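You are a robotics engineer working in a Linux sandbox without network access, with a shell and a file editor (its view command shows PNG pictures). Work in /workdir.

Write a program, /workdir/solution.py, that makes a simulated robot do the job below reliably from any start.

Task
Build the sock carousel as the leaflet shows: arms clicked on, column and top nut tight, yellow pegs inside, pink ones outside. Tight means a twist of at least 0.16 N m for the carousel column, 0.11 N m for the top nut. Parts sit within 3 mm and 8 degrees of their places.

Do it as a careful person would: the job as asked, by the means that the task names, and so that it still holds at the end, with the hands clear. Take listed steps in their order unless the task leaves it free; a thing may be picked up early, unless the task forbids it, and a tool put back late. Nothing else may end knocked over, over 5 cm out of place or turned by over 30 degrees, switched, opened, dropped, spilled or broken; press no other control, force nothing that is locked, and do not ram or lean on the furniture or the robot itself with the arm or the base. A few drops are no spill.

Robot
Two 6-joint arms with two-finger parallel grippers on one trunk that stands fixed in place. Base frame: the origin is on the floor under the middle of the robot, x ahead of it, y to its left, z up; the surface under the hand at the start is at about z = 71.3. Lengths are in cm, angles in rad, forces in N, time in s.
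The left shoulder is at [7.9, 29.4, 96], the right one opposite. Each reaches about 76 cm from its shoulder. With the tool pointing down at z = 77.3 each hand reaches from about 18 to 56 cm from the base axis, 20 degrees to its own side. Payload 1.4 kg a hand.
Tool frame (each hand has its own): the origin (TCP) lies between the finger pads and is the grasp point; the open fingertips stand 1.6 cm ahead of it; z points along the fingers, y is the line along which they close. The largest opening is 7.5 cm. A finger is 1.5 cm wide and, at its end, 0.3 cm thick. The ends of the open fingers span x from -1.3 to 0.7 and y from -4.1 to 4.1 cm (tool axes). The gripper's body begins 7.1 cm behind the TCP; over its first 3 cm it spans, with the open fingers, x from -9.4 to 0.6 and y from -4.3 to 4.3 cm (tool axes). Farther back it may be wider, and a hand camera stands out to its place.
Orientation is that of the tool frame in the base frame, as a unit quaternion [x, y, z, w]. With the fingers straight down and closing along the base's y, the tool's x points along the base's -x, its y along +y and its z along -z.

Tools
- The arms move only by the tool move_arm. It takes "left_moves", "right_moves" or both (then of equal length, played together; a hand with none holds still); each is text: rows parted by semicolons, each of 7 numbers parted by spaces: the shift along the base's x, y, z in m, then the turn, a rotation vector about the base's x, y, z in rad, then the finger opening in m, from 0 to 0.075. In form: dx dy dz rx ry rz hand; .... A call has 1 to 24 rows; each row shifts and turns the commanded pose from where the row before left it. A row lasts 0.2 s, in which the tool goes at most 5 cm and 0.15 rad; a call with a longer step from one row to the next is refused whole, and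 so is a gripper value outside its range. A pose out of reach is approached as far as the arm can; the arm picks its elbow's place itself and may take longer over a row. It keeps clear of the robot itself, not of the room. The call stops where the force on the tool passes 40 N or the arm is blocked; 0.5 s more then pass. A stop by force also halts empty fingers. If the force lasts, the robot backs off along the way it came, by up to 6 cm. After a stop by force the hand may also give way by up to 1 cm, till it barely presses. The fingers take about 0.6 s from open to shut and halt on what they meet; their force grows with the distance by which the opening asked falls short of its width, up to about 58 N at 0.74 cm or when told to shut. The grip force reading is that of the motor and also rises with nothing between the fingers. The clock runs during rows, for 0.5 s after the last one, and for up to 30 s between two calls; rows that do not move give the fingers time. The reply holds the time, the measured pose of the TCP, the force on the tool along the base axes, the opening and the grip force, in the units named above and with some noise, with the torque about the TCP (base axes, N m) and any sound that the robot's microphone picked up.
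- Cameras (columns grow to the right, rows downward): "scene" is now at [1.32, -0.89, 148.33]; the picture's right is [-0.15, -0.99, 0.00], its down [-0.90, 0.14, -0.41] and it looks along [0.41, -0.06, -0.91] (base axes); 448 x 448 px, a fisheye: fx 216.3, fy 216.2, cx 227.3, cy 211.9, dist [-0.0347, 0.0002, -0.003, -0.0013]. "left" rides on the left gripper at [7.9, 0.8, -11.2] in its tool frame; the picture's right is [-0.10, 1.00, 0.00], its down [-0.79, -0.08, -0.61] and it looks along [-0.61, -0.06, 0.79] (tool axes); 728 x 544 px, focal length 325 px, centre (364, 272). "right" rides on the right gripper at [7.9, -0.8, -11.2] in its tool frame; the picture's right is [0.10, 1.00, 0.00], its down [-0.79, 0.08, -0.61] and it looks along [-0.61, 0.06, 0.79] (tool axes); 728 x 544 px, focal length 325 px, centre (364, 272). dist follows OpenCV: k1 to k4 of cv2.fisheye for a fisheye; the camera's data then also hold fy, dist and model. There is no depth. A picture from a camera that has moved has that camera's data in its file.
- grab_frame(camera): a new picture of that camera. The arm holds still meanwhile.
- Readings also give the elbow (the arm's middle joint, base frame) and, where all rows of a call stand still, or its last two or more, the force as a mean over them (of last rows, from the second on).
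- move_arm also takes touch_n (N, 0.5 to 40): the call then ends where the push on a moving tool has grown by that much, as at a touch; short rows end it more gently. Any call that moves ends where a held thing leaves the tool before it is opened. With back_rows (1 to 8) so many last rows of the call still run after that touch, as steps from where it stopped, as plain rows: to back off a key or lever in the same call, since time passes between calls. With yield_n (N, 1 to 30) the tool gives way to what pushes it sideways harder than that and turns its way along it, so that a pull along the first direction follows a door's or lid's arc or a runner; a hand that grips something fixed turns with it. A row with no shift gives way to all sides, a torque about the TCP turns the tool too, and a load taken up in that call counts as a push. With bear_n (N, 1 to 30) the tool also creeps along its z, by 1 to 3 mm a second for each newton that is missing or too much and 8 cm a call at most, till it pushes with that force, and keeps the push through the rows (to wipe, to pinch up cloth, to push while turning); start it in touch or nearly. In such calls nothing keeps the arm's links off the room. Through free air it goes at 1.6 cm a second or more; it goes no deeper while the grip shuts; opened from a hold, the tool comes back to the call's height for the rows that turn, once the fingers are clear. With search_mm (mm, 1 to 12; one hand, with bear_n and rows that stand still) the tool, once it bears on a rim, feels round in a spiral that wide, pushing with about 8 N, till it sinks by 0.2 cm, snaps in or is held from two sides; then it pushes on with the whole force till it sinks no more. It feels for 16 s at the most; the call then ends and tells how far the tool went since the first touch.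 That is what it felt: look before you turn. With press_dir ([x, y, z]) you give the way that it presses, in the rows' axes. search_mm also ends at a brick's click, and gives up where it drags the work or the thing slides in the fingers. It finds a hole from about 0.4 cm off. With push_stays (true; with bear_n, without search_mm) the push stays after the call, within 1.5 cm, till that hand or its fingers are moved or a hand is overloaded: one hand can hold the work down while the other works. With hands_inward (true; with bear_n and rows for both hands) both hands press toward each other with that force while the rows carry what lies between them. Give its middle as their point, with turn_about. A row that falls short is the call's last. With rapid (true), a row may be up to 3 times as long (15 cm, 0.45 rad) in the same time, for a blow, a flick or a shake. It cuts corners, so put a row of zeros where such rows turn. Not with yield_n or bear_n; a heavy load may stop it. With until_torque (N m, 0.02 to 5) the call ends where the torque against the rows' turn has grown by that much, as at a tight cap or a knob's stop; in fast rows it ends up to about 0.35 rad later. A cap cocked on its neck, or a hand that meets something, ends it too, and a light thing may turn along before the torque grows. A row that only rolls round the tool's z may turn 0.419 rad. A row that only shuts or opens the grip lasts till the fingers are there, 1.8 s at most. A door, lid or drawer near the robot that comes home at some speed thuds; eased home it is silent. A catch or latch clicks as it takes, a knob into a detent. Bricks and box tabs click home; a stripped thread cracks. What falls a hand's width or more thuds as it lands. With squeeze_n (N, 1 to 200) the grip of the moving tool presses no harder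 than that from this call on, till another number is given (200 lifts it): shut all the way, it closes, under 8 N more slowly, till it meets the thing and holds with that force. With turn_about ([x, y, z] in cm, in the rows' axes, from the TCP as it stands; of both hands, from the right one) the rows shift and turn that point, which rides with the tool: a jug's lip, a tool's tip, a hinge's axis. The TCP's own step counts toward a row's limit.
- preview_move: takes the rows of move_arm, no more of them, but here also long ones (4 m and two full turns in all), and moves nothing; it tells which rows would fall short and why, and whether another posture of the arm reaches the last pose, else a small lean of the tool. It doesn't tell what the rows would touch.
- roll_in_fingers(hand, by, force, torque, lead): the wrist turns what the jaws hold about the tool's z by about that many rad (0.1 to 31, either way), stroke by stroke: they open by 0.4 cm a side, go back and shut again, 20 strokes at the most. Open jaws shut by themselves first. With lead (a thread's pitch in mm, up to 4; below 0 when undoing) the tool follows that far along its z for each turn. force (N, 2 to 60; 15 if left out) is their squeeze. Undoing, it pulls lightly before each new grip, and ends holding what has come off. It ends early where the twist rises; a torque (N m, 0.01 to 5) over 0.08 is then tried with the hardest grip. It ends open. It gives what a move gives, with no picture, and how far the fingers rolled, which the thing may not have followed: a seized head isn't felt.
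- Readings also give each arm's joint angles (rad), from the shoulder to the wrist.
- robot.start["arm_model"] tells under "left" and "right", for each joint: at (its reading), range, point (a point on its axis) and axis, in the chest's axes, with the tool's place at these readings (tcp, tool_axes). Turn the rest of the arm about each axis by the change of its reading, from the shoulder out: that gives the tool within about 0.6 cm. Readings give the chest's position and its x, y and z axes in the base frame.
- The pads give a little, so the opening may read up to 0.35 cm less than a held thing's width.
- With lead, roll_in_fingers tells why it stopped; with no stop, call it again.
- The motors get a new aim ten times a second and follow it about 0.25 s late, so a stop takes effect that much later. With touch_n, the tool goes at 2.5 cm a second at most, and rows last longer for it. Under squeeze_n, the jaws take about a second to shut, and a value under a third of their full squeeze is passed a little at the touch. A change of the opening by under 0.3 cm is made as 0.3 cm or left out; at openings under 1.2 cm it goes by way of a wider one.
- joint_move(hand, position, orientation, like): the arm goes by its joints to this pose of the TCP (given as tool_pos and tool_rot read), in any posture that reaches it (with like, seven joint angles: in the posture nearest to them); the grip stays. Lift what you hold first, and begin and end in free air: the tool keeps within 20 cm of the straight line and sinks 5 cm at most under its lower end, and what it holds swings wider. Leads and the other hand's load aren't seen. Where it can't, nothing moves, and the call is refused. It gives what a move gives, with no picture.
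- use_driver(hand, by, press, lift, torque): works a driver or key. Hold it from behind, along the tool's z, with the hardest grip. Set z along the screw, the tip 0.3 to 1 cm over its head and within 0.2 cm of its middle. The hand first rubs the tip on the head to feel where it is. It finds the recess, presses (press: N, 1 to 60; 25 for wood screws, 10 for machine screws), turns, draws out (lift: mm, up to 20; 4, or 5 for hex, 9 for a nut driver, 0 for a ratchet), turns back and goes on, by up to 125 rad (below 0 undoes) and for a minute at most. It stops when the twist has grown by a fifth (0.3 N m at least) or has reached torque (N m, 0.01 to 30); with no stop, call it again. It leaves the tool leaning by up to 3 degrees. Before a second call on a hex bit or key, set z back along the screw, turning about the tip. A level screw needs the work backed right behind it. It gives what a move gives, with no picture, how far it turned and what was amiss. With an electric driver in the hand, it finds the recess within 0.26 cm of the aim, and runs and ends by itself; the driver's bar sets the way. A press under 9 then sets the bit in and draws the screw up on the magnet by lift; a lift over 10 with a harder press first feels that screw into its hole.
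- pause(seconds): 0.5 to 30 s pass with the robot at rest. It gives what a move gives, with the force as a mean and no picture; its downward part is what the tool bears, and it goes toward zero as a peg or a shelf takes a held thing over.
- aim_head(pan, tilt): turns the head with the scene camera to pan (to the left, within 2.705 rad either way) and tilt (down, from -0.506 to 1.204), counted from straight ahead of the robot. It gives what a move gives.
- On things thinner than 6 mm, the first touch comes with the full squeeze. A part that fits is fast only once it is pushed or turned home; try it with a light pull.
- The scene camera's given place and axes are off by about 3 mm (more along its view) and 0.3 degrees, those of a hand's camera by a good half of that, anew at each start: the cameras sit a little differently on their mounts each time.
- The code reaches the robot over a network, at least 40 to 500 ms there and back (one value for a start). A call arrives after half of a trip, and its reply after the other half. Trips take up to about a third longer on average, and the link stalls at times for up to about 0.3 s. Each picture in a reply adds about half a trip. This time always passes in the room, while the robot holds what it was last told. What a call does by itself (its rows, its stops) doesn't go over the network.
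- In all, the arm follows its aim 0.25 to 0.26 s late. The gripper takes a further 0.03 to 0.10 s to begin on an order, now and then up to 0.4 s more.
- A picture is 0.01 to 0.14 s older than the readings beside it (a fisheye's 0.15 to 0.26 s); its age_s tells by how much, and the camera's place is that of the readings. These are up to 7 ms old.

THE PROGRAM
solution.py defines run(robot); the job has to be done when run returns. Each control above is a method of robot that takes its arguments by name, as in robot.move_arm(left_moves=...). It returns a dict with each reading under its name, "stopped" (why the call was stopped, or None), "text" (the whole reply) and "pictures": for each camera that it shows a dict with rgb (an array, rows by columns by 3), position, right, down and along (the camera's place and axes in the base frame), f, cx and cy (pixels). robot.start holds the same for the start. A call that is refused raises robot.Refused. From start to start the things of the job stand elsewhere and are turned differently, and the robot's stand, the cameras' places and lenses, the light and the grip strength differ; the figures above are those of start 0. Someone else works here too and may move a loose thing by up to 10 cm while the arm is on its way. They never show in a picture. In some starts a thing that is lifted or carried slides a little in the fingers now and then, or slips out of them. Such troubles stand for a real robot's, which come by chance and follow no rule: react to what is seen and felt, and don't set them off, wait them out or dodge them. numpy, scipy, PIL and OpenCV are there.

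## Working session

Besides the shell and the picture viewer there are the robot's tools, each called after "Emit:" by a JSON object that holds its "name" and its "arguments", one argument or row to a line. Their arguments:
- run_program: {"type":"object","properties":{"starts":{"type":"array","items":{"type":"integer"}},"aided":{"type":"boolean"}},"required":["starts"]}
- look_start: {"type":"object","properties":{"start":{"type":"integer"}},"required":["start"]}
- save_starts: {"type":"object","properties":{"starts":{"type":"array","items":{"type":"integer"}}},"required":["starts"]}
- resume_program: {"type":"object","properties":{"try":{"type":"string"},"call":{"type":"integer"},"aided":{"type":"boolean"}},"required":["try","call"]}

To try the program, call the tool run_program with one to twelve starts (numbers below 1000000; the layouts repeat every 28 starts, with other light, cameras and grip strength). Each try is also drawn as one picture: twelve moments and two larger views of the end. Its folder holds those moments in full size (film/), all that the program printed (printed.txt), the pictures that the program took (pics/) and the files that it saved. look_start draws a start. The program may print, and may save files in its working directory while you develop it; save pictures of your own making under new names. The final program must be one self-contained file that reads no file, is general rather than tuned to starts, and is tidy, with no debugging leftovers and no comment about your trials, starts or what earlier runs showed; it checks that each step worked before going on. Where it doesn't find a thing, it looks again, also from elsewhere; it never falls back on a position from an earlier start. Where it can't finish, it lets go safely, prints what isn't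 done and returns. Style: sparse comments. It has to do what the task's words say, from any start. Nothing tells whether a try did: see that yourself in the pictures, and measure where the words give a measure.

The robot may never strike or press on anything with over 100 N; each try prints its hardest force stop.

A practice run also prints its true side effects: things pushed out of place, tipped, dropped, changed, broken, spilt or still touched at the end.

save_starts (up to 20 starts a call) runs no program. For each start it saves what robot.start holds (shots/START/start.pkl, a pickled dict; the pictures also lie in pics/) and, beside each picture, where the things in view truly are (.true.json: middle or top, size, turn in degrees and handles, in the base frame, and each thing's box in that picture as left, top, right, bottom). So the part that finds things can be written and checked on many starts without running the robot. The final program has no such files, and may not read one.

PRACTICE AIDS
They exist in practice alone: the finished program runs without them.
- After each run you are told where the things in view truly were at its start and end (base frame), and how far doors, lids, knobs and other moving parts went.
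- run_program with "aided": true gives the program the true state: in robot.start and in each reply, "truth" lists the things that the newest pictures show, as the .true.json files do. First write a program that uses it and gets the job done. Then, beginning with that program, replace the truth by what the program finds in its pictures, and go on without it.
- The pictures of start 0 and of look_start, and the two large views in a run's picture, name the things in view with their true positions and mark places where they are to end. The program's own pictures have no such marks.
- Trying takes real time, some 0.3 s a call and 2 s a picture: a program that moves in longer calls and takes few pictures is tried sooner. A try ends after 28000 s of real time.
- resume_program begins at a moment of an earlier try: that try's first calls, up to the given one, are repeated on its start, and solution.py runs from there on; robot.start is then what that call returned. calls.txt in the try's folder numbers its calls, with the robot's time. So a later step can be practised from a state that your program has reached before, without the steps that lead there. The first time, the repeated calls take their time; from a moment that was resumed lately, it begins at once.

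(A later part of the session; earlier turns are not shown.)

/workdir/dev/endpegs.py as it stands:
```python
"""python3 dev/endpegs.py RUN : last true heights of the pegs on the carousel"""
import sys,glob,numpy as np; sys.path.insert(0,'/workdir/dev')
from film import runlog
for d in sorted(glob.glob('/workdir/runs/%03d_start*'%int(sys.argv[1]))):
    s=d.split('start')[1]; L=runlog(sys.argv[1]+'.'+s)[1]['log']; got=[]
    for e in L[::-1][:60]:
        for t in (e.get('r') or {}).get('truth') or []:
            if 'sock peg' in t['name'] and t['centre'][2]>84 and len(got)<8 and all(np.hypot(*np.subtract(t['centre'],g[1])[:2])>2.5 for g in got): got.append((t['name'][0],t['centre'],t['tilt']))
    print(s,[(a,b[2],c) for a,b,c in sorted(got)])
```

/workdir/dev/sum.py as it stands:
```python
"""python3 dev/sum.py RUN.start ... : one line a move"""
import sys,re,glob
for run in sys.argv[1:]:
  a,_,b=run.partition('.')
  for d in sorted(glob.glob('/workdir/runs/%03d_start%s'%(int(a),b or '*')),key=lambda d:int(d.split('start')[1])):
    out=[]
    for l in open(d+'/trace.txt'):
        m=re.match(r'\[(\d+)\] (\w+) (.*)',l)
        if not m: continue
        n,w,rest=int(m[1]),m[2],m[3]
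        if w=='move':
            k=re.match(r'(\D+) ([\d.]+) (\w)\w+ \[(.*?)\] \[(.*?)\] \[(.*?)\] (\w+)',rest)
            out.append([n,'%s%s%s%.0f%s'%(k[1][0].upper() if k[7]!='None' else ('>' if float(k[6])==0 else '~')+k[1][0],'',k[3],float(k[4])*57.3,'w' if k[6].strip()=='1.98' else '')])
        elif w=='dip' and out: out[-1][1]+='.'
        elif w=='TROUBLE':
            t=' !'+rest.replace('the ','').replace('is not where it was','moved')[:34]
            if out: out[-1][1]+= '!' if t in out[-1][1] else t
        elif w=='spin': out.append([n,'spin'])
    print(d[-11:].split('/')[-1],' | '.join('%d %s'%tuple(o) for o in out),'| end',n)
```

Emit:
{"name": "run_program", "arguments": {
  "starts": [58,59,60,62,76,81,65,66,67,69,71,72],
  "aided": true
}}

```text
start 58: the program ran to its end; ended at 1481 s after 807 calls; force stops 0; side effects: none; picture: runs/067_start58/film.png
truly, at the start (base frame, cm): weighted carousel foot middle [28.6, 16.6, 75.8], turned -42.0 degrees; carousel hub middle [68.2, -13.9, 75.1], turned 139.0 degrees; carousel arm middle [33.2, -7.7, 74.5], turned 118.0 degrees; carousel arm middle [38.7, -3.7, 74.5], turned 114.0 degrees; carousel arm middle [43.9, 0.0, 74.5], turned -42.0 degrees; carousel arm middle [44.2, 5.4, 74.5], turned -43.0 degrees; yellow sock peg middle [39.6, -12.7, 76.6], turned 122.0 degrees; yellow sock peg middle [52.8, 4.4, 76.6], turned 142.0 degrees; yellow sock peg middle [60.3, -16.3, 76.6], turned -68.0 degrees; yellow sock peg middle [56.6, -20.5, 76.6], turned 108.0 degrees; pink sock peg middle [46.9, -22.4, 76.6], turned -145.0 degrees; pink sock peg middle [55.9, 1.8, 76.6], turned -89.0 degrees; pink sock peg middle [62.7, -22.4, 76.6], turned 139.0 degrees; pink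 sock peg middle [58.4, -25.0, 76.6], turned -119.0 degrees; carousel column middle [43.2, 19.7, 75.6], turned -53.0 degrees; top nut middle [66.2, -1.9, 75.0], turned 133.0 degrees
truly, at the end (base frame, cm): weighted carousel foot middle [28.6, 16.6, 75.8], turned -42.0 degrees; carousel hub middle [28.6, 16.6, 85.8], turned -153.0 degrees; carousel arm middle [26.0, 21.9, 86.4], turned 116.0 degrees; carousel arm middle [33.9, 19.3, 86.4], turned 27.0 degrees; carousel arm middle [23.3, 13.9, 86.4], turned -154.0 degrees; carousel arm middle [31.4, 11.3, 86.4], turned -62.0 degrees; yellow sock peg middle [31.4, 11.3, 85.6], turned 118.0 degrees; yellow sock peg middle [26.0, 21.9, 85.6], turned 117.0 degrees; yellow sock peg middle [33.9, 19.3, 85.6], turned 26.0 degrees; yellow sock peg middle [23.3, 14.0, 85.6], turned -155.0 degrees; pink sock peg middle [20.0, 12.4, 85.6], turned -155.0 degrees; pink sock peg middle [37.2, 21.0, 85.6], turned 27.0 degrees; pink sock peg middle [24.4, 25.3, 85.6], turned -62.0 degrees; pink sock peg middle [33.2, 8.1, 85.6], turned -62.0 degrees; carousel column middle [28.6, 16.6, 82.1], turned 71.0 degrees; top nut middle [28.6, 16.6, 88.0], turned -165.0 degrees

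start 59: the program ran to its end; ended at 1276 s after 855 calls; force stops 0; side effects: none; picture: runs/067_start59/film.png
truly, at the start (base frame, cm): weighted carousel foot middle [37.8, -7.3, 75.8], turned -91.0 degrees; carousel hub middle [48.7, -39.8, 75.1], turned -78.0 degrees; carousel arm middle [25.4, -28.1, 74.5], turned 110.0 degrees; carousel arm middle [32.2, -57.6, 74.5], turned -91.0 degrees; carousel arm middle [31.1, -29.3, 74.5], turned 85.0 degrees; carousel arm middle [38.1, -24.0, 74.5], turned -109.0 degrees; yellow sock peg middle [31.2, -17.4, 76.6], turned 65.0 degrees; yellow sock peg middle [45.9, -47.3, 76.6], turned -33.0 degrees; yellow sock peg middle [49.2, -8.9, 76.6], turned 147.0 degrees; yellow sock peg middle [37.0, -33.6, 76.6], turned -3.0 degrees; pink sock peg middle [23.5, -10.8, 76.6], turned -46.0 degrees; pink sock peg middle [25.7, -36.5, 76.6], turned -15.0 degrees; pink sock peg middle [39.6, -57.9, 76.6], turned -105.0 degrees; pink sock peg middle [29.4, -37.3, 76.6], turned 99.0 degrees; carousel column middle [46.5, -23.1, 75.6], turned -70.0 degrees; top nut middle [56.4, -51.7, 75.0], turned 84.0 degrees
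truly, at the end (base frame, cm): weighted carousel foot middle [37.7, -7.3, 75.8], turned -91.0 degrees; carousel hub middle [37.7, -7.3, 85.8], turned -48.0 degrees; carousel arm middle [41.8, -11.6, 86.4], turned -46.0 degrees; carousel arm middle [42.1, -3.3, 86.4], turned 42.0 degrees; carousel arm middle [33.7, -2.8, 86.4], turned 131.0 degrees; carousel arm middle [33.2, -11.3, 86.4], turned -138.0 degrees; yellow sock peg middle [33.7, -2.9, 85.6], turned 131.0 degrees; yellow sock peg middle [42.1, -3.3, 85.6], turned 42.0 degrees; yellow sock peg middle [41.8, -11.6, 85.6], turned 136.0 degrees; yellow sock peg middle [33.3, -11.3, 85.6], turned 41.0 degrees; pink sock peg middle [30.5, -13.8, 85.6], turned 41.0 degrees; pink sock peg middle [31.3, -0.1, 85.6], turned 132.0 degrees; pink sock peg middle [44.8, -0.8, 85.6], turned 43.0 degrees; pink sock peg middle [44.4, -14.2, 85.6], turned 134.0 degrees; carousel column middle [37.7, -7.3, 82.1], turned -143.0 degrees; top nut middle [37.7, -7.3, 88.0], turned 149.0 degrees

start 60: the program ran to its end; ended at 1378 s after 829 calls; force stops 0; side effects: none; picture: runs/067_start60/film.png
truly, at the start (base frame, cm): weighted carousel foot middle [28.9, 16.9, 75.8], turned -47.0 degrees; carousel hub middle [48.3, 14.9, 75.1], turned -132.0 degrees; carousel arm middle [32.4, -6.7, 74.5], turned -34.0 degrees; carousel arm middle [35.3, -0.9, 74.5], turned -47.0 degrees; carousel arm middle [40.3, 0.6, 74.5], turned -38.0 degrees; carousel arm middle [70.5, -4.1, 74.5], turned -6.0 degrees; yellow sock peg middle [61.8, -24.1, 76.6], turned -107.0 degrees; yellow sock peg middle [25.9, -0.1, 76.6], turned -67.0 degrees; yellow sock peg middle [64.0, 0.8, 76.6], turned 13.0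 degrees; yellow sock peg middle [43.1, -7.5, 76.6], turned 120.0 degrees; pink sock peg middle [58.8, -28.0, 76.6], turned -64.0 degrees; pink sock peg middle [45.0, -21.1, 76.6], turned 169.0 degrees; pink sock peg middle [48.2, 2.1, 76.6], turned 155.0 degrees; carousel column middle [42.1, 22.9, 75.6], turned 93.0 degrees; top nut middle [59.5, 4.4, 75.0], turned 139.0 degrees; crank grip middle [20.5, 33.9, 75.7], turned 135.0 degrees
truly, at the end (base frame, cm): weighted carousel foot middle [28.9, 16.9, 75.8], turned -48.0 degrees; carousel hub middle [28.9, 16.9, 85.8], turned -22.0 degrees; carousel arm middle [23.4, 19.2, 86.4], turned 158.0 degrees; carousel arm middle [31.1, 22.5, 86.4], turned 70.0 degrees; carousel arm middle [34.5, 14.8, 86.4], turned -20.0 degrees; carousel arm middle [26.8, 11.4, 86.4], turned -110.0 degrees; yellow sock peg middle [26.8, 11.4, 85.6], turned 69.0 degrees; yellow sock peg middle [23.4, 19.2, 85.6], turned 158.0 degrees; yellow sock peg middle [31.0, 22.5, 85.6], turned -110.0 degrees; yellow sock peg middle [34.5, 14.9, 85.6], turned -20.0 degrees; pink sock peg middle [38.0, 13.6, 85.6], turned 159.0 degrees; pink sock peg middle [32.3, 25.9, 85.6], turned 70.0 degrees; pink sock peg middle [20.0, 20.6, 85.6], turned -23.0 degrees; pink sock peg middle [25.6, 8.0, 85.6], turned 70.0 degrees; carousel column middle [28.9, 16.9, 82.1], turned -101.0 degrees; top nut middle [28.9, 16.9, 88.0], turned 128.0 degrees
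Trying again: the arm is not held properly

start 62: the program ran to its end; ended at 3532 s after 1879 calls; force stops 1, the hardest at 42 N; side effects: none; picture: runs/067_start62/film.png
truly, at the start (base frame, cm): weighted carousel foot middle [25.9, 21.5, 75.8], turned -53.0 degrees; carousel hub middle [54.2, 7.2, 75.1], turned -45.0 degrees; carousel arm middle [32.0, 32.5, 74.5], turned 135.0 degrees; carousel arm middle [30.2, 2.2, 74.5], turned 42.0 degrees; carousel arm middle [48.7, -19.0, 74.5], turned 48.0 degrees; carousel arm middle [37.5, 9.2, 74.5], turned -15.0 degrees; yellow sock peg middle [59.8, 2.7, 76.6], turned 74.0 degrees; yellow sock peg middle [69.6, -7.6, 76.6], turned 21.0 degrees; yellow sock peg middle [45.2, 4.4, 76.6], turned -170.0 degrees; pink sock peg middle [40.5, -3.9, 76.6], turned -137.0 degrees; pink sock peg middle [51.3, 1.9, 76.6], turned 100.0 degrees; pink sock peg middle [33.9, -2.0, 76.6], turned -47.0 degrees; pink sock peg middle [64.0, -5.5, 76.6], turned 145.0 degrees; carousel column middle [45.1, 16.3, 75.6], turned 127.0 degrees; top nut middle [67.8, 3.6, 75.0], turned -68.0 degrees; sock middle [38.7, -56.7, 71.8], its own corners (two of the hem, then the upper outer ends) [[56.5, -49.3, 72.2], [35.9, -48.2, 71.5], [23.4, -69.5, 71.6], [30.7, -72.9, 71.7]], the middle of its top edge [42.7, -53.3, 71.5], 100% lying open
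truly, at the end (base frame, cm): weighted carousel foot middle [26.4, 20.2, 75.8], turned -45.0 degrees; carousel hub middle [26.5, 20.2, 85.8], turned -178.0 degrees; carousel arm middle [32.4, 20.8, 86.4], turned 7.0 degrees; carousel arm middle [20.5, 20.0, 86.4], turned -178.0 degrees; carousel arm middle [26.7, 14.2, 86.4], turned -87.0 degrees; carousel arm middle [26.3, 26.2, 86.4], turned 92.0 degrees; yellow sock peg middle [26.7, 14.2, 85.7], turned -88.0 degrees; yellow sock peg middle [26.3, 26.1, 85.6], turned -88.0 degrees; yellow sock peg middle [32.4, 20.8, 85.6], turned -177.0 degrees; yellow sock peg middle [20.5, 20.0, 85.6], turned 3.0 degrees; pink sock peg middle [26.2, 29.8, 85.6], turned 94.0 degrees; pink sock peg middle [26.9, 10.5, 85.6], turned 94.0 degrees; pink sock peg middle [16.9, 19.8, 85.6], turned -177.0 degrees; pink sock peg middle [36.1, 21.3, 85.6], turned -175.0 degrees; carousel column middle [26.4, 20.2, 82.1], turned 79.0 degrees; top nut middle [26.4, 20.2, 88.0], turned -98.0 degrees
Trying again: the column is not where it was
Trying again: the arm does not click
Trying again: the arm does not click
Trying again: the arm does not go in
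Trying again: the arm is held too much askew
Trying again: the nut is not where it was
Trying again: the yellow peg does not follow the fingertips
Trying again: the pink peg has not stayed in its place
Trying again: the pink peg is not to be seen
Trying again: the pink peg has not stayed in its place
Trying again: the pink peg is not to be seen
Trying again: the pink peg has not stayed in its place
Trying again: the pink peg is not where it was
Trying again: the pink peg is not where it was
Trying again: the pink peg is not where it was
Trying again: the pink peg is not where it was
Trying again: the pink peg is not to be seen
Trying again: the pink peg has not stayed in its place
Trying again: no hand can take hold of the pink peg
Trying again: the pink peg is not to be seen
Trying again: the pink peg has not stayed in its place
Trying again: the pink peg is not where it was
Trying again: the pink peg is not where it was
Trying again: the pink peg is not to be seen
Trying again: the pink peg has not stayed in its place
Traceback (most recent call last):
  File "solution.py", line 3011, in run
    W.build()
    ~~~~~~~^^
  File "solution.py", line 2785, in build
    if self.attempt(self.next_step):
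       ~~~~~~~~~~~~^^^^^^^^^^^^^^^^
  File "solution.py", line 2754, in attempt
    raise Trouble('too many setbacks')
<run_path>.Trouble: too many setbacks

start 76: the program ran to its end; ended at 1450 s after 905 calls; force stops 0; side effects: none; picture: runs/067_start76/film.png
truly, at the start (base frame, cm): weighted carousel foot middle [32.2, 23.9, 75.8], turned -66.0 degrees; carousel hub middle [55.3, 11.5, 75.1], turned 93.0 degrees; carousel arm middle [32.7, 1.6, 74.5], turned 179.0 degrees; carousel arm middle [72.1, -1.7, 74.5], turned -66.0 degrees; carousel arm middle [42.5, 7.1, 74.5], turned -44.0 degrees; carousel arm middle [41.2, 3.7, 74.5], turned -42.0 degrees; yellow sock peg middle [61.6, 4.9, 76.6], turned -96.0 degrees; yellow sock peg middle [65.9, 7.3, 76.6], turned -172.0 degrees; yellow sock peg middle [39.4, -9.3, 76.6], turned -77.0 degrees; yellow sock peg middle [48.2, 17.3, 76.6], turned 10.0 degrees; pink sock peg middle [63.2, 10.0, 76.6], turned -118.0 degrees; pink sock peg middle [46.6, 21.7, 76.6], turned -35.0 degrees; pink sock peg middle [29.5, 7.9, 76.6], turned -123.0 degrees; pink sock peg middle [40.2, -3.8, 76.6], turned 139.0 degrees; carousel column middle [43.8, 12.7, 75.6], turned -54.0 degrees; top nut middle [58.4, -17.2, 75.0], turned -22.0 degrees
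truly, at the end (base frame, cm): weighted carousel foot middle [32.2, 23.8, 75.8], turned -66.0 degrees; carousel hub middle [32.2, 23.8, 85.8], turned 109.0 degrees; carousel arm middle [26.5, 21.8, 86.4], turned -160.0 degrees; carousel arm middle [34.2, 18.2, 86.4], turned -70.0 degrees; carousel arm middle [30.2, 29.4, 86.4], turned 109.0 degrees; carousel arm middle [37.8, 25.7, 86.4], turned 18.0 degrees; yellow sock peg middle [26.6, 21.8, 85.6], turned -160.0 degrees; yellow sock peg middle [37.8, 25.7, 85.6], turned -161.0 degrees; yellow sock peg middle [34.2, 18.2, 85.6], turned -70.0 degrees; yellow sock peg middle [30.2, 29.4, 85.6], turned -70.0 degrees; pink sock peg middle [35.4, 14.7, 85.6], turned -71.0 degrees; pink sock peg middle [29.0, 32.9, 85.6], turned -70.0 degrees; pink sock peg middle [23.1, 20.5, 85.6], turned 20.0 degrees; pink sock peg middle [41.3, 26.8, 85.6], turned -162.0 degrees; carousel column middle [32.2, 23.8, 82.1], turned -131.0 degrees; top nut middle [32.2, 23.8, 88.0], turned 34.0 degrees

start 81: the program ran to its end; ended at 2245 s after 1170 calls; force stops 0; side effects: none; picture: runs/067_start81/film.png
truly, at the start (base frame, cm): weighted carousel foot middle [23.6, 21.5, 75.8], turned -43.0 degrees; carousel hub middle [48.9, 9.7, 75.1], turned 156.0 degrees; carousel arm middle [24.4, 6.0, 74.5], turned 133.0 degrees; carousel arm middle [34.8, -4.4, 74.5], turned 164.0 degrees; carousel arm middle [38.2, 4.3, 74.5], turned -51.0 degrees; carousel arm middle [41.5, 8.3, 74.5], turned -45.0 degrees; yellow sock peg middle [36.9, -15.0, 76.6], turned 117.0 degrees; yellow sock peg middle [30.4, 13.3, 76.6], turned -25.0 degrees; yellow sock peg middle [58.7, -17.1, 76.6], turned 142.0 degrees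; yellow sock peg middle [42.4, -3.5, 76.6], turned -9.0 degrees; pink sock peg middle [54.2, 2.3, 76.6], turned -78.0 degrees; pink sock peg middle [62.1, 1.3, 76.6], turned -72.0 degrees; pink sock peg middle [61.7, -9.6, 76.6], turned -140.0 degrees; pink sock peg middle [50.0, -20.3, 76.6], turned 99.0 degrees; carousel column middle [36.0, 27.4, 75.6], turned -179.0 degrees; top nut middle [68.1, 5.3, 75.0], turned 16.0 degrees
truly, at the end (base frame, cm): weighted carousel foot middle [24.0, 21.5, 75.8], turned -44.0 degrees; carousel hub middle [24.1, 21.5, 85.8], turned 50.0 degrees; carousel arm middle [28.7, 17.7, 86.4], turned -40.0 degrees; carousel arm middle [27.8, 26.1, 86.4], turned 51.0 degrees; carousel arm middle [20.2, 16.9, 86.4], turned -130.0 degrees; carousel arm middle [19.5, 25.3, 86.4], turned 140.0 degrees; yellow sock peg middle [27.8, 26.1, 85.6], turned 51.0 degrees; yellow sock peg middle [19.5, 25.3, 85.6], turned 140.0 degrees; yellow sock peg middle [28.6, 17.7, 85.6], turned -39.0 degrees; yellow sock peg middle [20.2, 16.9, 85.6], turned -130.0 degrees; pink sock peg middle [30.2, 29.0, 85.6], turned 51.0 degrees; pink sock peg middle [16.7, 27.7, 85.7], turned -39.0 degrees; pink sock peg middle [31.4, 15.3, 85.7], turned 140.0 degrees; carousel column middle [24.0, 21.5, 82.1], turned 145.0 degrees; top nut middle [24.0, 21.5, 88.0], turned -78.0 degrees; thumb nut middle [15.2, 48.4, 74.7], turned 135.0 degrees
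Trying again: the hub is not where it was
Trying again: the arm does not click
Trying again: the fingers do not get round the nut
Trying again: the nut is not where it was
Trying again: the nut does not follow the fingertips
Trying again: the nut is not where it was
Trying again: the nut is not where it was
Trying again: the nut is not where it was
Trying again: no hand can take hold of the nut
Trying again: no hand can take hold of the nut
Trying again: the nut is not where it was
Trying again: the nut is not where it was
Trying again: the nut is not where it was
Trying again: the nut is not where it was
Trying again: the nut is not where it was
Trying again: the pink peg is not where it was

start 65: the program ran to its end; ended at 1500 s after 884 calls; force stops 0; side effects: none; picture: runs/067_start65/film.png
truly, at the start (base frame, cm): weighted carousel foot middle [38.4, 6.6, 75.8], turned -110.0 degrees; carousel hub middle [47.4, -26.9, 75.1], turned -98.0 degrees; carousel arm middle [23.8, -11.9, 74.5], turned -73.0 degrees; carousel arm middle [29.3, -12.9, 74.5], turned -93.0 degrees; carousel arm middle [35.2, -17.5, 74.5], turned -100.0 degrees; carousel arm middle [39.9, -15.0, 74.5], turned -92.0 degrees; yellow sock peg middle [49.3, -38.6, 76.6], turned -94.0 degrees; yellow sock peg middle [34.9, -37.9, 76.6], turned -95.0 degrees; yellow sock peg middle [25.4, -19.9, 76.6], turned 44.0 degrees; yellow sock peg middle [23.4, 8.4, 76.6], turned -92.0 degrees; pink sock peg middle [25.8, 1.7, 76.6], turned -21.0 degrees; pink sock peg middle [31.8, -43.0, 76.6], turned -9.0 degrees; pink sock peg middle [32.8, -4.8, 76.6], turned 124.0 degrees; pink sock peg middle [41.5, -39.0, 76.6], turned 180.0 degrees; carousel column middle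 [48.6, -7.7, 75.6], turned -127.0 degrees; top nut middle [59.0, -40.3, 75.0], turned 29.0 degrees
truly, at the end (base frame, cm): weighted carousel foot middle [38.4, 6.6, 75.8], turned -110.0 degrees; carousel hub middle [38.4, 6.6, 85.8], turned -101.0 degrees; carousel arm middle [44.3, 5.5, 86.4], turned -11.0 degrees; carousel arm middle [32.5, 7.8, 86.4], turned 168.0 degrees; carousel arm middle [37.3, 0.8, 86.4], turned -101.0 degrees; carousel arm middle [39.7, 12.5, 86.4], turned 76.0 degrees; yellow sock peg middle [44.3, 5.5, 85.6], turned -11.0 degrees; yellow sock peg middle [32.6, 7.8, 85.6], turned -12.0 degrees; yellow sock peg middle [37.3, 0.8, 85.6], turned 80.0 degrees; yellow sock peg middle [39.7, 12.4, 85.6], turned -103.0 degrees; pink sock peg middle [29.0, 8.6, 85.6], turned -11.0 degrees; pink sock peg middle [36.6, -2.8, 85.6], turned 79.0 degrees; pink sock peg middle [47.9, 4.7, 85.6], turned -10.0 degrees; pink sock peg middle [40.6, 16.0, 85.6], turned 76.0 degrees; carousel column middle [38.4, 6.6, 82.1], turned -81.0 degrees; top nut middle [38.4, 6.6, 88.0], turned 87.0 degrees

start 66: the program ran to its end; ended at 1405 s after 862 calls; force stops 0; side effects: none; picture: runs/067_start66/film.png
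truly, at the start (base frame, cm): weighted carousel foot middle [39.4, 8.0, 75.8], turned -93.0 degrees; carousel hub middle [46.6, -19.7, 75.1], turned 74.0 degrees; carousel arm middle [28.4, 4.2, 74.5], turned -100.0 degrees; carousel arm middle [20.4, -10.3, 74.5], turned -92.0 degrees; carousel arm middle [28.3, -14.2, 74.5], turned -179.0 degrees; carousel arm middle [39.0, -18.5, 74.5], turned -90.0 degrees; yellow sock peg middle [44.8, -33.7, 76.6], turned -51.0 degrees; yellow sock peg middle [24.9, -19.9, 76.6], turned 56.0 degrees; yellow sock peg middle [49.7, -35.2, 76.6], turned -15.0 degrees; yellow sock peg middle [34.3, -2.8, 76.6], turned -39.0 degrees; pink sock peg middle [33.8, -37.3, 76.6], turned 131.0 degrees; pink sock peg middle [24.7, -5.7, 76.6], turned -107.0 degrees; pink sock peg middle [41.3, -8.4, 76.6], turned 63.0 degrees; carousel column middle [48.1, -7.4, 75.6], turned 98.0 degrees; top nut middle [60.6, -38.9, 75.0], turned 106.0 degrees; peg block middle [32.5, -29.5, 75.2], turned -90.0 degrees
truly, at the end (base frame, cm): weighted carousel foot middle [39.6, 8.0, 75.8], turned -95.0 degrees; carousel hub middle [39.6, 8.0, 85.8], turned -83.0 degrees; carousel arm middle [45.5, 8.7, 86.4], turned 7.0 degrees; carousel arm middle [33.7, 7.2, 86.4], turned -172.0 degrees; carousel arm middle [40.2, 2.1, 86.4], turned -84.0 degrees; carousel arm middle [38.8, 13.9, 86.4], turned 97.0 degrees; yellow sock peg middle [40.2, 2.1, 85.6], turned 97.0 degrees; yellow sock peg middle [45.5, 8.7, 85.6], turned -173.0 degrees; yellow sock peg middle [33.7, 7.2, 85.6], turned -173.0 degrees; yellow sock peg middle [38.8, 13.9, 85.6], turned -83.0 degrees; pink sock peg middle [30.0, 6.8, 85.6], turned 9.0 degrees; pink sock peg middle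 [49.1, 9.2, 85.6], turned 7.0 degrees; pink sock peg middle [40.6, -1.6, 85.6], turned -84.0 degrees; pink sock peg middle [38.4, 17.6, 85.6], turned 98.0 degrees; carousel column middle [39.6, 8.0, 82.1], turned -163.0 degrees; top nut middle [39.6, 8.0, 88.0], turned 144.0 degrees
Trying again: the arm is not held properly
Trying again: the arm is not held properly

start 67: the program ran to its end; ended at 1582 s after 914 calls; force stops 0; side effects: none; picture: runs/067_start67/film.png
truly, at the start (base frame, cm): weighted carousel foot middle [26.4, 16.9, 75.8], turned -35.0 degrees; carousel hub middle [70.5, -4.0, 75.1], turned -40.0 degrees; carousel arm middle [25.4, -1.4, 74.5], turned -43.0 degrees; carousel arm middle [33.6, 1.6, 74.5], turned -31.0 degrees; carousel arm middle [44.6, 6.6, 74.5], turned -47.0 degrees; carousel arm middle [38.8, 23.6, 74.5], turned -33.0 degrees; yellow sock peg middle [40.7, -2.7, 76.6], turned 0.0 degrees; yellow sock peg middle [46.0, -22.4, 76.6], turned 103.0 degrees; yellow sock peg middle [55.0, -11.3, 76.6], turned 58.0 degrees; pink sock peg middle [48.8, -18.0, 76.6], turned 118.0 degrees; pink sock peg middle [61.5, -1.0, 76.6], turned -108.0 degrees; pink sock peg middle [39.1, 14.1, 76.6], turned 63.0 degrees; pink sock peg middle [55.3, -16.2, 76.6], turned 44.0 degrees; carousel column middle [49.6, 14.6, 75.6], turned -11.0 degrees; top nut middle [57.2, 2.9, 75.0], turned -121.0 degrees; carousel leaflet middle [55.4, 28.5, 87.3], turned -45.0 degrees
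truly, at the end (base frame, cm): weighted carousel foot middle [26.3, 16.8, 75.8], turned -34.0 degrees; carousel hub middle [26.4, 16.9, 85.8], turned 147.0 degrees; carousel arm middle [31.4, 13.7, 86.4], turned -32.0 degrees; carousel arm middle [29.6, 21.9, 86.4], turned 58.0 degrees; carousel arm middle [21.3, 20.1, 86.4], turned 148.0 degrees; carousel arm middle [23.2, 11.8, 86.4], turned -122.0 degrees; yellow sock peg middle [29.6, 21.9, 85.6], turned 58.0 degrees; yellow sock peg middle [31.4, 13.7, 85.6], turned 148.0 degrees; yellow sock peg middle [21.3, 20.0, 85.6], turned -35.0 degrees; yellow sock peg middle [23.2, 11.9, 85.6], turned 58.0 degrees; pink sock peg middle [21.2, 8.8, 85.6], turned -123.0 degrees; pink sock peg middle [18.2, 22.0, 85.6], turned -32.0 degrees; pink sock peg middle [31.5, 25.0, 85.6], turned -123.0 degrees; pink sock peg middle [34.5, 11.8, 85.6], turned 148.0 degrees; carousel column middle [26.3, 16.8, 82.1], turned 108.0 degrees; top nut middle [26.3, 16.8, 88.0], turned 175.0 degrees

start 69: the program ran to its end; ended at 1623 s after 977 calls; force stops 0; side effects: none; picture: runs/067_start69/film.png
truly, at the start (base frame, cm): weighted carousel foot middle [28.0, 23.6, 75.8], turned -50.0 degrees; carousel hub middle [52.8, 8.1, 75.1], turned -39.0 degrees; carousel arm middle [27.5, 6.3, 74.5], turned -39.0 degrees; carousel arm middle [60.9, -11.0, 74.5], turned 12.0 degrees; carousel arm middle [38.9, 0.2, 74.5], turned -43.0 degrees; carousel arm middle [42.0, 7.1, 74.5], turned -44.0 degrees; yellow sock peg middle [48.9, 2.9, 76.6], turned 14.0 degrees; yellow sock peg middle [47.9, -21.2, 76.6], turned -40.0 degrees; yellow sock peg middle [40.7, -19.1, 76.6], turned 25.0 degrees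; yellow sock peg middle [33.2, 12.2, 76.6], turned 35.0 degrees; pink sock peg middle [33.7, 5.9, 76.6], turned -164.0 degrees; pink sock peg middle [26.6, -3.1, 76.6], turned -32.0 degrees; pink sock peg middle [56.2, 2.8, 76.6], turned -169.0 degrees; pink sock peg middle [71.2, 4.2, 76.6], turned 65.0 degrees; carousel column middle [42.7, 16.1, 75.6], turned 107.0 degrees; top nut middle [64.5, -1.9, 75.0], turned -46.0 degrees
truly, at the end (base frame, cm): weighted carousel foot middle [27.9, 23.8, 75.8], turned -48.0 degrees; carousel hub middle [27.9, 23.8, 85.8], turned 119.0 degrees; carousel arm middle [30.8, 18.5, 86.4], turned -62.0 degrees; carousel arm middle [22.7, 20.9, 86.4], turned -151.0 degrees; carousel arm middle [33.1, 26.7, 86.4], turned 29.0 degrees; carousel arm middle [25.0, 29.0, 86.4], turned 119.0 degrees; yellow sock peg middle [33.1, 26.7, 85.6], turned 29.0 degrees; yellow sock peg middle [25.0, 29.0, 85.6], turned -62.0 degrees; yellow sock peg middle [30.7, 18.6, 85.6], turned 118.0 degrees; yellow sock peg middle [22.7, 20.9, 85.6], turned 30.0 degrees; pink sock peg middle [32.5, 15.3, 85.6], turned 119.0 degrees; pink sock peg middle [19.4, 19.1, 85.7], turned -151.0 degrees; pink sock peg middle [23.3, 32.2, 85.6], turned 119.0 degrees; pink sock peg middle [36.4, 28.4, 85.6], turned 31.0 degrees; carousel column middle [27.9, 23.8, 82.1], turned -107.0 degrees; top nut middle [27.9, 23.8, 88.0], turned -1.0 degrees

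start 71: the program ran to its end; ended at 1637 s after 995 calls; force stops 0; side effects: none; picture: runs/067_start71/film.png
truly, at the start (base frame, cm): weighted carousel foot middle [35.2, 22.9, 75.8], turned -81.0 degrees; carousel hub middle [60.0, 6.7, 75.1], turned -46.0 degrees; carousel arm middle [41.5, -8.6, 74.5], turned -107.0 degrees; carousel arm middle [36.4, 4.2, 74.5], turned 127.0 degrees; carousel arm middle [47.4, 0.7, 74.5], turned 130.0 degrees; carousel arm middle [49.4, 7.0, 74.5], turned -47.0 degrees; yellow sock peg middle [47.4, 15.5, 76.6], turned -94.0 degrees; yellow sock peg middle [57.0, 15.4, 76.6], turned 11.0 degrees; yellow sock peg middle [62.1, -11.2, 76.6], turned 179.0 degrees; yellow sock peg middle [54.7, 11.1, 76.6], turned -52.0 degrees; pink sock peg middle [61.2, -20.8, 76.6], turned 35.0 degrees; pink sock peg middle [54.9, -22.9, 76.6], turned -23.0 degrees; pink sock peg middle [50.7, -19.8, 76.6], turned 146.0 degrees; pink sock peg middle [29.2, 3.7, 76.6], turned -154.0 degrees; carousel column middle [71.0, -7.6, 75.6], turned 81.0 degrees; top nut middle [65.4, 1.0, 75.0], turned 125.0 degrees
truly, at the end (base frame, cm): weighted carousel foot middle [35.2, 22.9, 75.8], turned -82.0 degrees; carousel hub middle [35.2, 23.0, 85.8], turned 49.0 degrees; carousel arm middle [39.1, 27.5, 86.4], turned 48.0 degrees; carousel arm middle [31.3, 18.4, 86.4], turned -131.0 degrees; carousel arm middle [30.7, 26.9, 86.4], turned 138.0 degrees; carousel arm middle [39.8, 19.2, 86.4], turned -39.0 degrees; yellow sock peg middle [39.1, 27.4, 85.6], turned 48.0 degrees; yellow sock peg middle [39.8, 19.2, 85.6], turned -37.0 degrees; yellow sock peg middle [31.3, 18.5, 85.6], turned -131.0 degrees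; yellow sock peg middle [30.7, 26.9, 85.6], turned 138.0 degrees; pink sock peg middle [28.0, 29.4, 85.6], turned 138.0 degrees; pink sock peg middle [28.9, 15.7, 85.6], turned 49.0 degrees; pink sock peg middle [41.6, 30.2, 85.7], turned -134.0 degrees; pink sock peg middle [42.7, 16.9, 85.6], turned 141.0 degrees; carousel column middle [35.2, 22.9, 82.1], turned -134.0 degrees; top nut middle [35.2, 22.9, 88.0], turned 123.0 degrees
Trying again: the arm does not go in

start 72: the program ran to its end; ended at 1328 s after 887 calls; force stops 0; side effects: none; picture: runs/067_start72/film.png
truly, at the start (base frame, cm): weighted carousel foot middle [34.1, 19.3, 75.8], turned -40.0 degrees; carousel hub middle [66.0, -17.7, 75.1], turned 162.0 degrees; carousel arm middle [29.0, -6.2, 74.5], turned 125.0 degrees; carousel arm middle [43.3, -3.0, 74.5], turned 165.0 degrees; carousel arm middle [60.2, 0.8, 74.5], turned 26.0 degrees; carousel arm middle [44.0, 5.2, 74.5], turned -51.0 degrees; yellow sock peg middle [59.9, -13.6, 76.6], turned 132.0 degrees; yellow sock peg middle [39.7, -8.8, 76.6], turned -60.0 degrees; yellow sock peg middle [49.9, 10.7, 76.6], turned -27.0 degrees; yellow sock peg middle [53.5, 13.4, 76.6], turned -44.0 degrees; pink sock peg middle [35.6, -3.6, 76.6], turned 68.0 degrees; pink sock peg middle [35.0, 3.2, 76.6], turned 143.0 degrees; pink sock peg middle [66.0, -1.0, 76.6], turned 70.0 degrees; pink sock peg middle [44.2, 14.8, 76.6], turned -118.0 degrees; carousel column middle [23.0, 6.6, 75.6], turned 139.0 degrees; top nut middle [73.9, -7.9, 75.0], turned -27.0 degrees
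truly, at the end (base frame, cm): weighted carousel foot middle [34.0, 19.3, 75.8], turned -40.0 degrees; carousel hub middle [34.0, 19.3, 85.8], turned -58.0 degrees; carousel arm middle [37.2, 14.2, 86.4], turned -58.0 degrees; carousel arm middle [28.9, 16.2, 86.4], turned -149.0 degrees; carousel arm middle [39.0, 22.4, 86.4], turned 32.0 degrees; carousel arm middle [30.9, 24.4, 86.4], turned 121.0 degrees; yellow sock peg middle [28.9, 16.2, 85.6], turned -149.0 degrees; yellow sock peg middle [37.2, 14.2, 85.6], turned -58.0 degrees; yellow sock peg middle [39.0, 22.4, 85.6], turned 32.0 degrees; yellow sock peg middle [30.9, 24.3, 85.6], turned -59.0 degrees; pink sock peg middle [39.1, 11.1, 85.6], turned 122.0 degrees; pink sock peg middle [29.0, 27.5, 85.6], turned 122.0 degrees; pink sock peg middle [42.2, 24.4, 85.6], turned 35.0 degrees; carousel column middle [34.0, 19.3, 82.1], turned -162.0 degrees; top nut middle [34.0, 19.3, 88.0], turned 33.0 degrees; winch leaflet middle [21.8, 67.1, 88.7], turned -45.0 degrees
```

```bash
cd /workdir && python3 dev/sum.py 67 | cut -c1-200 | head -80; python3 dev/endpegs.py 67 | cut -c1-200
```

```text
067_start58 44 ~al20 | 65 Cl68. | 174 Hr40. | 210 Al20. | 238 Al40. | 268 Ar20. | 306 ~ar10 | 324 Al-15.. | 371 Nr52. | 493 Yl20. | 523 Yl20. | 564 Yr30. | 593 Yr50.. | 646 Pr20. | 677 Pr30. | 716 Pl4
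067_start59 44 ~pr0 | 66 ~yr10 | 86 ~yr20 | 109 ~cr90 | 130 Cr68.. | 261 Hr10. | 295 Ar20.. | 352 Ar20.. | 404 Ar0. | 435 Ar-15. | 463 Nr30.. | 581 Yr10. | 607 Yr20. | 631 Yr10. | 655 Yr10. | 684 Pr10
067_start60 42 ~cl-70 | 67 Cr60. | 180 Hl20. | 222 Al0. | 259 Al10 !arm is not held properly  | 268 Al0. | 303 spin | 310 Al0. | 340 >ar52 | 352 spin | 362 Ar40... | 418 Nl30. | 532 Yl10. | 562 Yl20. 
067_start62 43 ~al30 | 66 ~al10 | 86 ~cl-40 !column moved  | 92 ~cl-40 | 112 Cl0. | 205 Hl46. | 242 Al20. | 288 Al0. !arm does not click  | 378 Al10. !arm does not click  | 432 Al20. | 462 Al0........
067_start65 46 ~pr10 | 65 ~yl20 | 90 ~pr10 | 113 ~cr-50 | 133 Cr30. | 224 Hr30. | 257 Ar20. | 288 Ar20. | 330 spin | 337 Ar-15. | 374 ~al10 | 397 Al-15. | 423 Nr20.. | 552 Yr20. | 580 Yl20. | 615 Yr30
067_start66 44 ~ar10 | 64 ~yr10 | 83 ~cl-50 | 107 Cr68. | 224 Hr30. | 253 Al20. | 282 Ar20. | 322 Al30 !arm is not held properly  | 336 Al30. | 372 ~yr0 | 395 >al30 | 405 >al46 | 413 Al10 !arm is not 
067_start67 41 ~pr30 | 61 ~al10 | 85 ~cl102 | 104 Cl75. | 214 ~yr20 | 236 ~pr30 | 256 ~pl40w | 280 >hr52 | 290 Hr40. | 316 Al10. | 344 Al20. | 383 Al-15. | 425 ~al40 | 445 Al10. | 471 Nl10. | 591 Yl20
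067_start69 45 ~cr110 | 67 Cr60. | 176 Hl30. | 205 ~yr30 | 228 Al0. | 255 Ar40. | 288 ~ar30 | 306 Al10. | 342 ~ar10 | 364 Al0. | 400 Nr40.. | 521 Yl20. | 547 Yr30. | 582 spin | 592 Yr30. | 626 spin | 
067_start71 44 ~pr30 | 65 ~yr40 | 85 ~cr130 | 108 Cr75... | 250 Hl30. | 278 Al20. | 307 Al20.......... !arm does not go in  | 477 Al10. | 509 Al0. | 539 Al0. | 564 Nl46. | 671 Yl10. | 699 Yl20. | 725 
067_start72 41 ~al10 | 63 ~pr40 | 90 ~cr-90 | 111 Cl60. | 209 Hr46. | 259 Al10. | 292 Al0. | 320 Al20. | 354 spin | 362 Ar40. | 396 >nr57 | 404 >nr57 | 412 Nr52... | 562 Yl20. | 588 Yl20. | 618 Yl10. 
067_start76 44 ~al40 | 64 Cr60. | 173 Hl30. | 205 Al20. | 238 Al30. | 266 ~ar10 | 288 Al10. | 320 >ar57 | 331 ~yl50 | 354 >ar57 | 364 ~pl40w | 388 ~yl40w | 408 >al52 | 416 >al52 | 431 ~al46 | 450 Al10
067_start81 45 ~yl10 | 67 ~cl90 | 88 ~cl60 | 107 Cl0. | 201 Hl10 !hub moved  | 209 Hr40. | 252 Al10. | 280 Al-15.. | 326 Ar40. | 360 spin | 370 Ar40. !arm does not click  | 418 Al-15. | 448 >nl46 | 45
58 [('p', 85.6, 1), ('p', 85.6, 2), ('p', 85.6, 0), ('p', 85.6, 2), ('y', 85.6, 0), ('y', 85.6, 1), ('y', 85.6, 1), ('y', 85.6, 2)]
59 [('p', 85.6, 2), ('p', 85.6, 2), ('p', 85.6, 2), ('p', 85.6, 1), ('y', 85.6, 0), ('y', 85.6, 1), ('y', 85.6, 3), ('y', 85.6, 1)]
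60 [('p', 85.6, 1), ('p', 85.6, 0), ('p', 85.6, 0), ('p', 85.6, 0), ('y', 85.6, 2), ('y', 85.6, 1), ('y', 85.6, 1), ('y', 85.6, 0)]
62 [('p', 85.6, 3), ('p', 85.6, 0), ('p', 85.6, 0), ('p', 85.6, 0), ('y', 85.6, 1), ('y', 85.6, 0), ('y', 85.7, 3), ('y', 85.6, 1)]
65 [('p', 85.6, 1), ('p', 85.6, 1), ('p', 85.6, 0), ('p', 85.6, 3), ('y', 85.6, 1), ('y', 85.6, 2), ('y', 85.6, 0), ('y', 85.6, 2)]
66 [('p', 85.6, 1), ('p', 85.6, 1), ('p', 85.6, 0), ('p', 85.6, 1), ('y', 85.6, 1), ('y', 85.6, 0), ('y', 85.6, 0), ('y', 85.6, 1)]
67 [('p', 85.6, 2), ('p', 85.6, 0), ('p', 85.6, 1), ('p', 85.6, 1), ('y', 85.6, 2), ('y', 85.6, 0), ('y', 85.6, 2), ('y', 85.6, 1)]
69 [('p', 85.7, 5), ('p', 85.6, 0), ('p', 85.6, 3), ('p', 85.6, 3), ('y', 85.6, 0), ('y', 85.6, 0), ('y', 85.6, 0), ('y', 85.6, 1)]
71 [('p', 85.6, 2), ('p', 85.6, 0), ('p', 85.7, 1), ('p', 85.6, 1), ('y', 85.6, 0), ('y', 85.6, 1), ('y', 85.6, 0), ('y', 85.6, 0)]
72 [('p', 85.6, 0), ('p', 85.6, 2), ('p', 85.6, 1), ('p', 85.6, 3), ('y', 85.6, 2), ('y', 85.6, 0), ('y', 85.6, 1), ('y', 85.6, 0)]
76 [('p', 85.6, 1), ('p', 85.6, 0), ('p', 85.6, 1), ('p', 85.6, 0), ('y', 85.6, 1), ('y', 85.6, 0), ('y', 85.6, 1), ('y', 85.6, 1)]
81 [('p', 85.7, 4), ('p', 85.7, 2), ('p', 85.6, 1), ('p', 85.7, 6), ('y', 85.6, 0), ('y', 85.6, 1), ('y', 85.6, 0), ('y', 85.6, 1)]
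```

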